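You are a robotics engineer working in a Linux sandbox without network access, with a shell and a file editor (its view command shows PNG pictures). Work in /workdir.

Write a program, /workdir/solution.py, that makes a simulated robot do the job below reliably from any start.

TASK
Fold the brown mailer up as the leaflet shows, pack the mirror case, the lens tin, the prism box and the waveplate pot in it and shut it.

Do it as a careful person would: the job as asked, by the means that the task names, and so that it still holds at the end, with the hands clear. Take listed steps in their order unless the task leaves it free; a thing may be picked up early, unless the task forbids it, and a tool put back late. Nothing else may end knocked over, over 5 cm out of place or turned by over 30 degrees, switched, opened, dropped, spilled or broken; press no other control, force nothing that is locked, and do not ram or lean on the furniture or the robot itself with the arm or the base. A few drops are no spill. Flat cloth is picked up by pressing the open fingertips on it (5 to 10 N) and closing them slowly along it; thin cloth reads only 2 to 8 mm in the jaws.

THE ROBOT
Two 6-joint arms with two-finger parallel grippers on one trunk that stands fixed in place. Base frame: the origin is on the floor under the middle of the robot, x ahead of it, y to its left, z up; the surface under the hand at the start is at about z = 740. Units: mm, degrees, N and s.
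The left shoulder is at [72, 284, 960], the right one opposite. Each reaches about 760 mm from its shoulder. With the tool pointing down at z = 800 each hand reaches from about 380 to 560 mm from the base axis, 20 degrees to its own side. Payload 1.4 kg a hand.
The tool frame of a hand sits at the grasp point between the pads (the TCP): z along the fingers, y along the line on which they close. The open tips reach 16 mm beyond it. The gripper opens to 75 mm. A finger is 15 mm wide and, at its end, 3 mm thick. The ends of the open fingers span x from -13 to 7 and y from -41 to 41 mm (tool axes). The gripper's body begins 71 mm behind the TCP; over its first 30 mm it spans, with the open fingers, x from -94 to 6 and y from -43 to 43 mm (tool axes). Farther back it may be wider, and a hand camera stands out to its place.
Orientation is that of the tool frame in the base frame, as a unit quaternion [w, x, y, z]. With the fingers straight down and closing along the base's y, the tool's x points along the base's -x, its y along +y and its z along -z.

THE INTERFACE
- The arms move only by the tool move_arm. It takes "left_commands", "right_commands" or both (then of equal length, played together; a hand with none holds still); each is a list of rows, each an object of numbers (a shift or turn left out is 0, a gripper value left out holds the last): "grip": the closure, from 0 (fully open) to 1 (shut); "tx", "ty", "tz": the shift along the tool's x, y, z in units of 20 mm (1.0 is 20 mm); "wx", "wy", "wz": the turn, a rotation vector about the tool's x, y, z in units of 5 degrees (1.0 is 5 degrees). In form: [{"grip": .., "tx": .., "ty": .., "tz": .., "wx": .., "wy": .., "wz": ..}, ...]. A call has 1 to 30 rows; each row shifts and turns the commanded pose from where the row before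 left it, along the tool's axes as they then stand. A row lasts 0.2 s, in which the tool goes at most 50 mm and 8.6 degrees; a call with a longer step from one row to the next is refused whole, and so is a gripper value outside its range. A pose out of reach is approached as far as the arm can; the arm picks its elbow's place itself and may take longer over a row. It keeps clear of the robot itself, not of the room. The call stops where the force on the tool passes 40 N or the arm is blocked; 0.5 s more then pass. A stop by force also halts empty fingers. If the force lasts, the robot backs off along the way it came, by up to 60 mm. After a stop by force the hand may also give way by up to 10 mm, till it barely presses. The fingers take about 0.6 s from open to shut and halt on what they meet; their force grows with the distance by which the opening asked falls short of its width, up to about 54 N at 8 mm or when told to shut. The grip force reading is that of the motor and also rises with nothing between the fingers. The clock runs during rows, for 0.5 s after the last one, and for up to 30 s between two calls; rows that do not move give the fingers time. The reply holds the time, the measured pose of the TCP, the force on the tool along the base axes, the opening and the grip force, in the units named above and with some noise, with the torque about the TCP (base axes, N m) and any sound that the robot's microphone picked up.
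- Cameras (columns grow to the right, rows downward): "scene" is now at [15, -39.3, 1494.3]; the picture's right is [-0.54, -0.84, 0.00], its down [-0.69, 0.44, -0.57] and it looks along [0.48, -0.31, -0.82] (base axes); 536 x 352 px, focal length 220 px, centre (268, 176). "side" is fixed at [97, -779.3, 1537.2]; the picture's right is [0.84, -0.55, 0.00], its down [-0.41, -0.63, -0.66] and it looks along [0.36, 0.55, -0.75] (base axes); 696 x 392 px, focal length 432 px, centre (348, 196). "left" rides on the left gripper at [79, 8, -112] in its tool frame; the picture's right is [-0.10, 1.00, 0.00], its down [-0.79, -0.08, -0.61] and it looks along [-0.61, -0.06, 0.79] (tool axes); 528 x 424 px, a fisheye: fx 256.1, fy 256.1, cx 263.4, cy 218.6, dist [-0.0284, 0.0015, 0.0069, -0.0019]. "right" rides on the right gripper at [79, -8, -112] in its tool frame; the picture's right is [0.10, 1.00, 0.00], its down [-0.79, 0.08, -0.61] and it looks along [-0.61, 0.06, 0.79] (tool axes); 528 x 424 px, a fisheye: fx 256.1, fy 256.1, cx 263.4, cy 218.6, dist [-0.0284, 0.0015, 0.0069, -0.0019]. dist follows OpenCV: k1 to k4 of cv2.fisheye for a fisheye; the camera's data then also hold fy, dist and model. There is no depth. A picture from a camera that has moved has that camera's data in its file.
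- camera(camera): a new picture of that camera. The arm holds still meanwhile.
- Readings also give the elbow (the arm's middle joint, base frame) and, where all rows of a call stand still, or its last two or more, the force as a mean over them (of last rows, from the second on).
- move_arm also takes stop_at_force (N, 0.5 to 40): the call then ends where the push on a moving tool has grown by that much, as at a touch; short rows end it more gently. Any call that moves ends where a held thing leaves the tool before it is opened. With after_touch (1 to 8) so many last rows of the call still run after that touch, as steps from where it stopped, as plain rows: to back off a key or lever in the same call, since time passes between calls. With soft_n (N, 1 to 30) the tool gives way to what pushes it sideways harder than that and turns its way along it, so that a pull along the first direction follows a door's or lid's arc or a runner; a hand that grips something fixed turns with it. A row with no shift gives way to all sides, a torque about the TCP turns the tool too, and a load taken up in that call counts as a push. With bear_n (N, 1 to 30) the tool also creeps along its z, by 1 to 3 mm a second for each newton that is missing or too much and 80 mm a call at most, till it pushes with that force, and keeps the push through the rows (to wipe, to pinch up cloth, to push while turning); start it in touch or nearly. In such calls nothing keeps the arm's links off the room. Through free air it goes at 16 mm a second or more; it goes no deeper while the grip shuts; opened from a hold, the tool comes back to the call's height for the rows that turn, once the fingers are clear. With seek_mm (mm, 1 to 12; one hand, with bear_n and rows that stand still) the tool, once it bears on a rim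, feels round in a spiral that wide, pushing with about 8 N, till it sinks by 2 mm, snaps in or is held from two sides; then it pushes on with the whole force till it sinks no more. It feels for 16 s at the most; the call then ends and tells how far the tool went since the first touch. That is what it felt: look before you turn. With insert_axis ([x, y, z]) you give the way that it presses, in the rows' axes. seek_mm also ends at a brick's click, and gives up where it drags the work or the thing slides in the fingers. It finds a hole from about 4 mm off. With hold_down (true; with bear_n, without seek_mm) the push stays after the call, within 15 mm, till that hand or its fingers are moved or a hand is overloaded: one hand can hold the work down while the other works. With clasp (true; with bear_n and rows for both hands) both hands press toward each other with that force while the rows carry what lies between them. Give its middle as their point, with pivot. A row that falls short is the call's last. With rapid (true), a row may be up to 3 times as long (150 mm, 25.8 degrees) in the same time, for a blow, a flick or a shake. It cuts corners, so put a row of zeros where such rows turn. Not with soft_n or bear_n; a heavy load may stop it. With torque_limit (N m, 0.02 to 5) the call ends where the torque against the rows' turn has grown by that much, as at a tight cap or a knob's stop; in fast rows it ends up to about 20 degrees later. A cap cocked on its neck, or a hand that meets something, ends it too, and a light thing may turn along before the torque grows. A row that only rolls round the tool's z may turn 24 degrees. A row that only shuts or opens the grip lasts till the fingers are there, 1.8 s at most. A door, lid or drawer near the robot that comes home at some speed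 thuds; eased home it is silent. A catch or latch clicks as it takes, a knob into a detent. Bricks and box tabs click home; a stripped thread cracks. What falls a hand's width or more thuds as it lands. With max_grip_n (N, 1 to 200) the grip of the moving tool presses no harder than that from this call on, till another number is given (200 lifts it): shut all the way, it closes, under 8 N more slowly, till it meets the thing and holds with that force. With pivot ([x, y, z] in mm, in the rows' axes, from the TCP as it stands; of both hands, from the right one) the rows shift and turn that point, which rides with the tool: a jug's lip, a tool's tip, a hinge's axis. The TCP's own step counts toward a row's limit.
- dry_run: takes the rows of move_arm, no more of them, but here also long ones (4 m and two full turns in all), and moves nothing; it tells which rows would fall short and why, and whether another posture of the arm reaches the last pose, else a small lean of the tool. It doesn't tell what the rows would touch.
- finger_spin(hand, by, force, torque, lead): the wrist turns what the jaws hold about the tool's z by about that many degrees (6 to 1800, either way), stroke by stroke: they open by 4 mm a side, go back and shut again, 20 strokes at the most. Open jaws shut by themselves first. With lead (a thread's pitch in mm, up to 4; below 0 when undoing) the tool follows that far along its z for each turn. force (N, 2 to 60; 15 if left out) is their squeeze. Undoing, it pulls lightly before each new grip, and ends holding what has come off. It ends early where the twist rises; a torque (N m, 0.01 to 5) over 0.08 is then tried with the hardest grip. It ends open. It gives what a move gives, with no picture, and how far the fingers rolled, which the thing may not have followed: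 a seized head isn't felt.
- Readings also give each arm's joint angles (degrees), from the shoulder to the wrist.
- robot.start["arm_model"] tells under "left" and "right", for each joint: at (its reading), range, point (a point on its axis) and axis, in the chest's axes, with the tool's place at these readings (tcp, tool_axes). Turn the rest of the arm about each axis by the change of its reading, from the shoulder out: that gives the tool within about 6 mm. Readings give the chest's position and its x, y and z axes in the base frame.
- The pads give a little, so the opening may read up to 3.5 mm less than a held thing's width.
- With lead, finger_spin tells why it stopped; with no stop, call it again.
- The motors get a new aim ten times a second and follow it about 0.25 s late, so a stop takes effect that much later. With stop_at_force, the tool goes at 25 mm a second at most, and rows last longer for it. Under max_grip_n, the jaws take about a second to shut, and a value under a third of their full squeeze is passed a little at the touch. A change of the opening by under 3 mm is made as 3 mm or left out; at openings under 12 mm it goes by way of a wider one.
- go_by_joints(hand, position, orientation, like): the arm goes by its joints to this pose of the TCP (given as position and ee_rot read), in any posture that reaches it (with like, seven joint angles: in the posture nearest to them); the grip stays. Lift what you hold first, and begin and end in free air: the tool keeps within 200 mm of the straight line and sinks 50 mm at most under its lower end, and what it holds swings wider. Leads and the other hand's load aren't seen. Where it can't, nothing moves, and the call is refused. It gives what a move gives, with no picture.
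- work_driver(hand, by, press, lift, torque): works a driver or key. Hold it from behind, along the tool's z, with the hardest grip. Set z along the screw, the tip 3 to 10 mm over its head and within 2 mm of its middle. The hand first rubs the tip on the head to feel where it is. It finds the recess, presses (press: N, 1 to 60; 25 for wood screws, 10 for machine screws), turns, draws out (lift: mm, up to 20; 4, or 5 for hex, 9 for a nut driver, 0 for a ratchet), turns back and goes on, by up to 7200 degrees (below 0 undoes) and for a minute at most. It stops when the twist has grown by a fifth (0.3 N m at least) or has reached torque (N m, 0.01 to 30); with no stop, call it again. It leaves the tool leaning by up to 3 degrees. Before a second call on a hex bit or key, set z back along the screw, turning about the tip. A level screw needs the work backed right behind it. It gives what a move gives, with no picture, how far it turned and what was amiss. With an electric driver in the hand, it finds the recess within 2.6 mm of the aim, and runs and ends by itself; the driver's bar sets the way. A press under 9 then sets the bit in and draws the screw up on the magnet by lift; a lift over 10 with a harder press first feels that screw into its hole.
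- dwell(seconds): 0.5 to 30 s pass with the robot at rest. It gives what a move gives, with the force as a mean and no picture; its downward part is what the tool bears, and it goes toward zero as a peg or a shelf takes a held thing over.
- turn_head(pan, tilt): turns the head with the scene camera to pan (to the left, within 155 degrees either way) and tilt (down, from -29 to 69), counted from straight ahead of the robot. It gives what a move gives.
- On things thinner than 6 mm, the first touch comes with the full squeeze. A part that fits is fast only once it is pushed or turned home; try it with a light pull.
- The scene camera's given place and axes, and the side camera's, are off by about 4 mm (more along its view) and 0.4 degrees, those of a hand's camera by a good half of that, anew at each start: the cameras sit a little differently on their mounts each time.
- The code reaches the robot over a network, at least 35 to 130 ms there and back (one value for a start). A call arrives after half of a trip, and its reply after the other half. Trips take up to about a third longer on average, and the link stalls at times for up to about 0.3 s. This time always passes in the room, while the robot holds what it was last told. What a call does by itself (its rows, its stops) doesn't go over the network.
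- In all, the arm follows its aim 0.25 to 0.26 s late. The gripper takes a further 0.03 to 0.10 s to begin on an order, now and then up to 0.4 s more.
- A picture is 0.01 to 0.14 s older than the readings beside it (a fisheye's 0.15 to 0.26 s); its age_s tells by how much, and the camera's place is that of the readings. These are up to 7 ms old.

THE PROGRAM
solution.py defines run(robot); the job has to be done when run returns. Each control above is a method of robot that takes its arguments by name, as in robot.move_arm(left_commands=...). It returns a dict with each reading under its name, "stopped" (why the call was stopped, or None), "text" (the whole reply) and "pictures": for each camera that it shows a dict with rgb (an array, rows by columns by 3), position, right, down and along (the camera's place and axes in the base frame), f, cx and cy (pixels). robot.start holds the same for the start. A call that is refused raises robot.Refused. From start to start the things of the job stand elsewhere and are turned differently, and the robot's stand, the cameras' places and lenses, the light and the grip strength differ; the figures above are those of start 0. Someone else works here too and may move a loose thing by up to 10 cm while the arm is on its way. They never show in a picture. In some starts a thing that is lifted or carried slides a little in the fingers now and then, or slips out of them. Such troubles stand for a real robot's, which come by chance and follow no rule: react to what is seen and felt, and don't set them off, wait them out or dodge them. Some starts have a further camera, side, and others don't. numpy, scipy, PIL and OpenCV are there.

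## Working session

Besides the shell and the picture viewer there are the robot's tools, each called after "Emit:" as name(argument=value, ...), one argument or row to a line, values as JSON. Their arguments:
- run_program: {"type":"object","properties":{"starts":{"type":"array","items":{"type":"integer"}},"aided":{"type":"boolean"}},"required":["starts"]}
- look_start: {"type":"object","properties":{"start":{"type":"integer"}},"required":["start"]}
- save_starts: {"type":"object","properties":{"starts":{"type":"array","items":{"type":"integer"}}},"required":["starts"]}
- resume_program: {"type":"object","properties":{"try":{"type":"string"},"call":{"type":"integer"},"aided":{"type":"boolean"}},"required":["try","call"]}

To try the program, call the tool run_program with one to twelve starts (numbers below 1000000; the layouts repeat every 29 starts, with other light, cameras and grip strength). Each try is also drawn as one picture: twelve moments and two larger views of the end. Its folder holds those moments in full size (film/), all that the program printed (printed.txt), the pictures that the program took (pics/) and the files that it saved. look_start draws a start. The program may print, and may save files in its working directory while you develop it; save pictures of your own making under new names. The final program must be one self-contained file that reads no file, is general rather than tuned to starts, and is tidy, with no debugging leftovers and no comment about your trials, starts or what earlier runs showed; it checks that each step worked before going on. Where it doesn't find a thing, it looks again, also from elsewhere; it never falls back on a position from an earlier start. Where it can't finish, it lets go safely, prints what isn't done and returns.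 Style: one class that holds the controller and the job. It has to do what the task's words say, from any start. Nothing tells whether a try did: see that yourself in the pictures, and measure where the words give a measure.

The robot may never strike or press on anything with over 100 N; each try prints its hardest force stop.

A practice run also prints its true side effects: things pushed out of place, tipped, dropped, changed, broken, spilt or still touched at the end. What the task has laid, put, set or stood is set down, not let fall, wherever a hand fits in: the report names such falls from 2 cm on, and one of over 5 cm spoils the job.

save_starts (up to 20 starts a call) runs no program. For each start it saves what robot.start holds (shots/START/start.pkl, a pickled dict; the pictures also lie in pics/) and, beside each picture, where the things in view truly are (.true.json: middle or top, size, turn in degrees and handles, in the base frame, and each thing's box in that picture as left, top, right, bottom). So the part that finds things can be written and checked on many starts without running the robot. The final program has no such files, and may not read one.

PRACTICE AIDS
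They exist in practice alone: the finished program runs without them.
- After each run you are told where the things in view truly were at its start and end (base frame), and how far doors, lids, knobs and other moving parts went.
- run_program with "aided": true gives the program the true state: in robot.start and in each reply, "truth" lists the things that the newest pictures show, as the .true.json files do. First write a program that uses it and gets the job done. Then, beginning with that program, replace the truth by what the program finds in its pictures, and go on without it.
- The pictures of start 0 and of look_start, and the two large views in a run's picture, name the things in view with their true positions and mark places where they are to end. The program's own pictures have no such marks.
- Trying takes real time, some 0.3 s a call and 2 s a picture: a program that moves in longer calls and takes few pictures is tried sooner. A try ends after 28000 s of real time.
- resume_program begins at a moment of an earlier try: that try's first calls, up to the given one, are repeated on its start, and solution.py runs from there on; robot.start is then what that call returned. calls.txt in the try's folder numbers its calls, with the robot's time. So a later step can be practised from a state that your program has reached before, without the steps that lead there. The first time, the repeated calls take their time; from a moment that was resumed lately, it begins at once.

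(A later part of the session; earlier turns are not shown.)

Emit:
run_program(
  starts=[0,2,3,10],
  aided=true,
)

```text
start 0: the program ran to its end; ended at 911 s after 395 calls; force stops 0; side effects: none; picture: runs/058_start0/film.png
truly, at the start (base frame, mm): brown mailer middle [538.0, -261.0, 741.0], turned 85.0 degrees; mirror case middle [512.0, 135.0, 749.0], turned -21.0 degrees; brown mailer inside top [534.0, -261.0, 743.0], turned 85.0 degrees; lens tin middle [360.0, 123.0, 749.0], turned -129.0 degrees; prism box middle [263.0, -500.0, 749.0], turned 87.0 degrees; waveplate pot middle [402.0, -554.0, 749.0], turned -146.0 degrees; brown mailer left lid wing middle [331.0, -363.0, 741.0], turned to 0.0 degrees (shut 90.0, open 0.0); brown mailer tuck flap middle [252.0, -234.0, 741.0], turned to -0.0 degrees (shut 90.0, open 0.0); brown mailer right lid wing middle [354.0, -122.0, 741.0], turned to 0.0 degrees (shut 90.0, open 0.0); brown mailer lid middle [344.0, -243.0, 741.0], turned to 0.0 degrees (shut 90.0, open 0.0); brown mailer left back ear middle [429.0, -386.0, 741.0], turned to 0.0 degrees (shut 90.0, open 0.0); brown mailer back wall middle [440.0, -252.0, 741.0], turned to -0.0 degrees (shut 90.0, open 0.0); brown mailer right back ear middle [454.0, -118.0, 741.0], turned to 0.0 degrees (shut 90.0, open 0.0); brown mailer left outer wall middle [524.0, -401.0, 741.0], turned to 0.0 degrees (shut 90.0, open 0.0); brown mailer left wall top middle [521.0, -435.0, 741.0], turned to 0.0 degrees (shut 90.0, open 0.0); brown mailer left inner wall middle [518.0, -469.0, 741.0], turned to 0.0 degrees (shut 90.0, open 0.0)
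truly, at the end (base frame, mm): brown mailer middle [396.0, 0.0, 741.0], turned -89.0 degrees; brown mailer inside top [400.0, 0.0, 743.0], turned -89.0 degrees; lens tin middle [366.0, 33.0, 752.0], turned -100.0 degrees; prism box middle [427.0, 27.0, 752.0], turned -180.0 degrees; waveplate pot middle [432.0, -26.0, 752.0], turned -107.0 degrees; brown mailer left wall top middle [395.0, 105.0, 805.0], turned to 83.1 degrees (shut 90.0, open 0.0); brown mailer right wall top middle [397.0, -105.0, 805.0], turned to 83.3 degrees (shut 90.0, open 0.0); brown mailer right front ear middle [360.0, -106.0, 772.0], turned to 89.6 degrees (shut 90.0, open 0.0); brown mailer left front ear middle [358.0, 105.0, 772.0], turned to 89.6 degrees (shut 90.0, open 0.0); brown mailer left outer wall middle [395.0, 108.0, 773.0], turned to 89.6 degrees (shut 90.0, open 0.0); brown mailer right outer wall middle [397.0, -109.0, 773.0], turned to 89.6 degrees (shut 90.0, open 0.0); brown mailer left inner wall middle [395.0, 101.0, 774.0], turned to 96.2 degrees (shut 90.0, open 0.0); brown mailer right inner wall middle [397.0, -101.0, 774.0], turned to 96.0 degrees (shut 90.0, open 0.0)
truly, parts that move: brown mailer left lid wing turns from 90 (shut) to 0 (open) degrees: 0 at the start, 0 to 172 on the way, 102.1 at the end; brown mailer tuck flap turns from 90 (shut) to 0 (open) degrees: -0 at the start, -0.7 to 115.2 on the way, 88.3 at the end; brown mailer right lid wing turns from 90 (shut) to 0 (open) degrees: 0 at the start, -0.2 to 172 on the way, 94.5 at the end; brown mailer lid turns from 90 (shut) to 0 (open) degrees: 0 at the start, -36.8 to 91.3 on the way, 91.2 at the end; brown mailer left back ear turns from 90 (shut) to 0 (open) degrees: 0 at the start, -21.3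 to 147.7 on the way, 89.6 at the end; brown mailer back wall turns from 90 (shut) to 0 (open) degrees: -0 at the start, -0 to 145.2 on the way, 90.8 at the end; brown mailer right back ear turns from 90 (shut) to 0 (open) degrees: 0 at the start, -21.3 to 148.5 on the way, 89.6 at the end; brown mailer left outer wall turns from 90 (shut) to 0 (open) degrees: 0 at the start, 0 to 90.1 on the way, 89.6 at the end
DONE 395

start 2: the program ran to its end; ended at 129 s after 77 calls; force stops 0; side effects: none; picture: runs/058_start2/film.png
truly, at the start (base frame, mm): brown mailer middle [284.0, -136.0, 741.0], turned -103.0 degrees; mirror case middle [463.0, 261.0, 749.0], turned 135.0 degrees; brown mailer inside top [288.0, -137.0, 743.0], turned -103.0 degrees; lens tin middle [436.0, 147.0, 749.0], turned -37.0 degrees; prism box middle [272.0, -500.0, 749.0], turned 2.0 degrees; waveplate pot middle [523.0, -392.0, 749.0], turned -74.0 degrees; brown mailer right back ear middle [347.0, -290.0, 741.0], turned to 0.0 degrees (shut 90.0, open 0.0); brown mailer right outer wall middle [252.0, -272.0, 741.0], turned to 0.0 degrees (shut 90.0, open 0.0); brown mailer right wall top middle [244.0, -306.0, 741.0], turned to 0.0 degrees (shut 90.0, open 0.0); brown mailer back wall middle [380.0, -159.0, 741.0], turned to -0.0 degrees (shut 90.0, open 0.0); brown mailer right inner wall middle [236.0, -340.0, 741.0], turned to 0.0 degrees (shut 90.0, open 0.0); brown mailer right lid wing middle [447.0, -299.0, 741.0], turned to 0.0 degrees (shut 90.0, open 0.0); brown mailer right front ear middle [159.0, -245.0, 741.0], turned to -0.0 degrees (shut 90.0, open 0.0); brown mailer lid middle [473.0, -181.0, 741.0], turned to 0.0 degrees (shut 90.0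, open 0.0); brown mailer front wall middle [189.0, -113.0, 741.0], turned to 0.0 degrees (shut 90.0, open 0.0); brown mailer left back ear middle [409.0, -27.0, 741.0], turned to 0.0 degrees (shut 90.0, open 0.0)
truly, at the end (base frame, mm): brown mailer middle [284.0, -136.0, 741.0], turned -103.0 degrees; mirror case middle [529.0, 277.0, 749.0], turned 178.0 degrees; brown mailer inside top [288.0, -137.0, 743.0], turned -103.0 degrees; lens tin middle [442.0, 401.0, 749.0], turned 1.0 degrees; prism box middle [272.0, -500.0, 749.0], turned 2.0 degrees; waveplate pot middle [523.0, -392.0, 749.0], turned -74.0 degrees; brown mailer right inner wall middle [236.0, -340.0, 741.0], turned to 0.0 degrees (shut 90.0, open 0.0); brown mailer right wall top middle [244.0, -306.0, 741.0], turned to 0.0 degrees (shut 90.0, open 0.0); brown mailer right outer wall middle [252.0, -272.0, 741.0], turned to 0.0 degrees (shut 90.0, open 0.0); brown mailer right back ear middle [347.0, -290.0, 741.0], turned to 0.0 degrees (shut 90.0, open 0.0); brown mailer right front ear middle [159.0, -245.0, 741.0], turned to -0.0 degrees (shut 90.0, open 0.0); brown mailer right lid wing middle [447.0, -299.0, 741.0], turned to 0.0 degrees (shut 90.0, open 0.0); brown mailer back wall middle [380.0, -159.0, 741.0], turned to -0.0 degrees (shut 90.0, open 0.0); brown mailer front wall middle [189.0, -113.0, 741.0], turned to 0.0 degrees (shut 90.0, open 0.0); brown mailer lid middle [473.0, -181.0, 741.0], turned to 0.0 degrees (shut 90.0, open 0.0)
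truly, parts that move: brown mailer right back ear turns from 90 (shut) to 0 (open) degrees: 0 at the start, 0 to 0 on the way, 0 at the end; brown mailer right outer wall turns from 90 (shut) to 0 (open) degrees: 0 at the start, 0 to 0 on the way, 0 at the end; brown mailer right wall top turns from 90 (shut) to 0 (open) degrees: 0 at the start, 0 to 0 on the way, 0 at the end; brown mailer back wall turns from 90 (shut) to 0 (open) degrees: -0 at the start, -0 to -0 on the way, -0 at the end; brown mailer right inner wall turns from 90 (shut) to 0 (open) degrees: 0 at the start, 0 to 0 on the way, 0 at the end; brown mailer right lid wing turns from 90 (shut) to 0 (open) degrees: 0 at the start, 0 to 0 on the way, 0 at the end; brown mailer right front ear turns from 90 (shut) to 0 (open) degrees: -0 at the start, -0 to -0 on the way, -0 at the end; brown mailer lid turns from 90 (shut) to 0 (open) degrees: 0 at the start, 0 to 0 on the way, 0 at the end
ABORT #75 RuntimeError('the prism box is still in the way') go:1619 clear_table:1428 make_room:1321

start 3: the program ran to its end; ended at 633 s after 295 calls; force stops 1, the hardest at 40 N; side effects: none; picture: runs/058_start3/film.png
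truly, at the start (base frame, mm): brown mailer middle [418.0, -189.0, 741.0], turned -72.0 degrees; mirror case middle [323.0, 125.0, 749.0], turned 155.0 degrees; brown mailer inside top [421.0, -188.0, 743.0], turned -72.0 degrees; lens tin middle [499.0, 149.0, 749.0], turned 101.0 degrees; prism box middle [352.0, -511.0, 749.0], turned -78.0 degrees; waveplate pot middle [661.0, -354.0, 749.0], turned 134.0 degrees; brown mailer left inner wall middle [354.0, 10.0, 741.0], turned to 0.0 degrees (shut 90.0, open 0.0); brown mailer left wall top middle [365.0, -22.0, 741.0], turned to 0.0 degrees (shut 90.0, open 0.0); brown mailer left front ear middle [284.0, -90.0, 741.0], turned to -0.0 degrees (shut 90.0, open 0.0); brown mailer left outer wall middle [375.0, -56.0, 741.0], turned to 0.0 degrees (shut 90.0, open 0.0); brown mailer front wall middle [324.0, -219.0, 741.0], turned to 0.0 degrees (shut 90.0, open 0.0); brown mailer right front ear middle [366.0, -347.0, 741.0], turned to -0.0 degrees (shut 90.0, open 0.0); brown mailer left back ear middle [469.0, -31.0, 741.0], turned to 0.0 degrees (shut 90.0, open 0.0); brown mailer right outer wall middle [460.0, -322.0, 741.0], turned to 0.0 degrees (shut 90.0, open 0.0); brown mailer right wall top middle [471.0, -356.0, 741.0], turned to 0.0 degrees (shut 90.0, open 0.0); brown mailer right inner wall middle [481.0, -388.0, 741.0], turned to 0.0 degrees (shut 90.0, open 0.0)
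truly, at the end (base frame, mm): brown mailer middle [410.0, -5.0, 741.0], turned -13.0 degrees; mirror case middle [389.0, 410.0, 749.0], turned -158.0 degrees; brown mailer inside top [411.0, -1.0, 743.0], turned -13.0 degrees; lens tin middle [527.0, 380.0, 749.0], turned 133.0 degrees; prism box middle [352.0, -511.0, 749.0], turned -78.0 degrees; waveplate pot middle [661.0, -354.0, 749.0], turned 134.0 degrees; brown mailer left lid wing middle [319.0, 136.0, 861.0], turned to 0.1 degrees (shut 90.0, open 0.0); brown mailer tuck flap middle [445.0, 144.0, 945.0], turned to -1.1 degrees (shut 90.0, open 0.0); brown mailer lid middle [436.0, 108.0, 860.0], turned to -1.1 degrees (shut 90.0, open 0.0); brown mailer left back ear middle [298.0, 105.0, 768.0], turned to -7.8 degrees (shut 90.0, open 0.0)
truly, parts that move: brown mailer left inner wall turns from 90 (shut) to 0 (open) degrees: 0 at the start, 0 to 0 on the way, -0 at the end; brown mailer left wall top turns from 90 (shut) to 0 (open) degrees: 0 at the start, 0 to 0 on the way, -0 at the end; brown mailer left front ear turns from 90 (shut) to 0 (open) degrees: -0 at the start, -0 to 0.3 on the way, 0.2 at the end; brown mailer left outer wall turns from 90 (shut) to 0 (open) degrees: 0 at the start, 0 to 0.9 on the way, 0 at the end; brown mailer front wall turns from 90 (shut) to 0 (open) degrees: 0 at the start, 0 to 6.4 on the way, 0.1 at the end; brown mailer right front ear turns from 90 (shut) to 0 (open) degrees: -0 at the start, -0 to 0.2 on the way, 0.1 at the end; brown mailer left back ear turns from 90 (shut) to 0 (open) degrees: 0 at the start, -24.3 to 0.1 on the way, -7.8 at the end; brown mailer right outer wall turns from 90 (shut) to 0 (open) degrees: 0 at the start, 0 to 0.8 on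 the way, 0 at the end
ABORT #293 RuntimeError('the front wall does not stand') go:1619 stand_front_wall:1484 insist:1442

start 10: the program ran to its end; ended at 327 s after 175 calls; force stops 0; side effects: wj mailer back is still touched; picture: runs/058_start10/film.png
truly, at the start (base frame, mm): brown mailer middle [525.0, 65.0, 741.0], turned 44.0 degrees; mirror case middle [457.0, 386.0, 749.0], turned 78.0 degrees; brown mailer inside top [522.0, 67.0, 743.0], turned 44.0 degrees; lens tin middle [684.0, 326.0, 749.0], turned -7.0 degrees; prism box middle [390.0, -381.0, 749.0], turned 173.0 degrees; waveplate pot middle [473.0, -243.0, 749.0], turned -31.0 degrees; brown mailer left inner wall middle [374.0, -80.0, 741.0], turned to 0.0 degrees (shut 90.0, open 0.0); brown mailer left wall top middle [399.0, -57.0, 741.0], turned to 0.0 degrees (shut 90.0, open 0.0); brown mailer left outer wall middle [424.0, -32.0, 741.0], turned to 0.0 degrees (shut 90.0, open 0.0); brown mailer left back ear middle [361.0, 41.0, 741.0], turned to 0.0 degrees (shut 90.0, open 0.0); brown mailer left lid wing middle [302.0, 122.0, 741.0], turned to 0.0 degrees (shut 90.0, open 0.0); brown mailer left front ear middle [495.0, -99.0, 741.0], turned to -0.0 degrees (shut 90.0, open 0.0); brown mailer lid middle [391.0, 205.0, 741.0], turned to -0.0 degrees (shut 90.0, open 0.0); brown mailer tuck flap middle [326.0, 272.0, 741.0], turned to -0.0 degrees (shut 90.0, open 0.0); brown mailer back wall middle [457.0, 135.0, 741.0], turned to -0.0 degrees (shut 90.0, open 0.0); brown mailer right lid wing middle [476.0, 290.0, 741.0], turned to 0.0 degrees (shut 90.0, open 0.0)
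truly, at the end (base frame, mm): brown mailer middle [403.0, -43.0, 742.0], turned -10.0 degrees; mirror case middle [468.0, 406.0, 749.0], turned 105.0 degrees; brown mailer inside top [404.0, -39.0, 743.0], turned -10.0 degrees; lens tin middle [459.0, 493.0, 749.0], turned 17.0 degrees; prism box middle [390.0, -404.0, 749.0], turned 162.0 degrees; waveplate pot middle [484.0, -411.0, 749.0], turned -47.0 degrees; brown mailer back wall middle [420.0, 54.0, 741.0], turned to 0.0 degrees (shut 90.0, open 0.0); brown mailer front wall middle [387.0, -139.0, 742.0], turned to -0.1 degrees (shut 90.0, open 0.0); brown mailer lid middle [437.0, 149.0, 741.0], turned to 0.0 degrees (shut 90.0, open 0.0); brown mailer left front ear middle [254.0, -115.0, 742.0], turned to 0.1 degrees (shut 90.0, open 0.0); brown mailer left back ear middle [287.0, 75.0, 742.0], turned to 0.2 degrees (shut 90.0, open 0.0); brown mailer left lid wing middle [318.0, 171.0, 742.0], turned to 0.2 degrees (shut 90.0, open 0.0); brown mailer right back ear middle [553.0, 29.0, 742.0], turned to 0.1 degrees (shut 90.0, open 0.0); brown mailer right lid wing middle [556.0, 129.0, 742.0], turned to 0.1 degrees (shut 90.0, open 0.0); brown mailer left outer wall middle [265.0, -19.0, 742.0], turned to 0.0 degrees (shut 90.0, open 0.0); brown mailer tuck flap middle [453.0, 240.0, 742.0], turned to 0.0 degrees (shut 90.0, open 0.0)
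truly, parts that move: brown mailer left inner wall turns from 90 (shut) to 0 (open) degrees: 0 at the start, 0 to 0 on the way, 0 at the end; brown mailer left wall top turns from 90 (shut) to 0 (open) degrees: 0 at the start, 0 to 0 on the way, 0 at the end; brown mailer left outer wall turns from 90 (shut) to 0 (open) degrees: 0 at the start, 0 to 0.1 on the way, 0 at the end; brown mailer left back ear turns from 90 (shut) to 0 (open) degrees: 0 at the start, 0 to 0.2 on the way, 0.2 at the end; brown mailer left lid wing turns from 90 (shut) to 0 (open) degrees: 0 at the start, 0 to 0.2 on the way, 0.2 at the end; brown mailer left front ear turns from 90 (shut) to 0 (open) degrees: -0 at the start, -0 to 0.1 on the way, 0.1 at the end; brown mailer lid turns from 90 (shut) to 0 (open) degrees: -0 at the start, -0 to -0 on the way, 0 at the end; brown mailer tuck flap turns from 90 (shut) to 0 (open) degrees: -0 at the start, -0 to -0 on the way, 0 at the end
ABORT #173 RuntimeError('the front edge slips off the fingertip') go:1619 loosen:1478 insist:1441 <genexpr>:1441 loosened:1460 loosen_walls:777
```

```bash
cd /workdir; for r in $(ls -d runs/* | tail -4); do echo "#### $r"; grep -c . $r/notes.txt; grep "== state\|ABORT" $r/notes.txt | tail -2; done
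```

```text
#### runs/058_start0
149
== state pack call 369
== state shut call 395
#### runs/058_start10
44
== state lay_out call 149
ABORT #173 RuntimeError('the front edge slips off the fingertip') go:1619 loosen:1478 insist:1441 <genexpr>:1441 loosened:1460 loosen_walls:777
#### runs/058_start2
24
ABORT #75 RuntimeError('the prism box is still in the way') go:1619 clear_table:1428 make_room:1321
#### runs/058_start3
95
== state stand_back_wall call 257
ABORT #293 RuntimeError('the front wall does not stand') go:1619 stand_front_wall:1484 insist:1442
```

```bash
cd /workdir && wc -l src/*.py dev/*.py && ls runs | tail -20
```

```text
   304 src/a_head.py
   370 src/b_arm.py
   322 src/c_fold.py
   140 src/d_see.py
   207 src/e_things.py
   246 src/f_job.py
    59 dev/base.py
    24 dev/box.py
    84 dev/ctl.py
    72 dev/devx.py
    25 dev/e1.py
    15 dev/e10.py
    23 dev/e11.py
    23 dev/e12.py
    21 dev/e13.py
    13 dev/e14.py
    18 dev/e15.py
    26 dev/e16.py
    21 dev/e17.py
    21 dev/e18.py
    22 dev/e19.py
    18 dev/e2.py
    17 dev/e20.py
    24 dev/e21.py
    27 dev/e22.py
     8 dev/e23.py
    17 dev/e24.py
    18 dev/e25.py
     9 dev/e26.py
     7 dev/e27.py
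    11 dev/e28.py
     9 dev/e29.py
    20 dev/e3.py
     5 dev/e30.py
     4 dev/e31.py
    20 dev/e4.py
    26 dev/e5.py
    16 dev/e6.py
    22 dev/e7.py
     8 dev/e8.py
    14 dev/e9.py
    51 dev/fit0.py
     2 dev/full.py
    64 dev/kin.py
     1 dev/res.py
  2474 total
042_start24
043_start24
044_start24
045_start24
046_start24
047_start24
048_start24
049_start24
050_start24
051_start24
052_start24
053_start24
054_start24
055_start24
056_start24
057_start24
058_start0
058_start10
058_start2
058_start3
```

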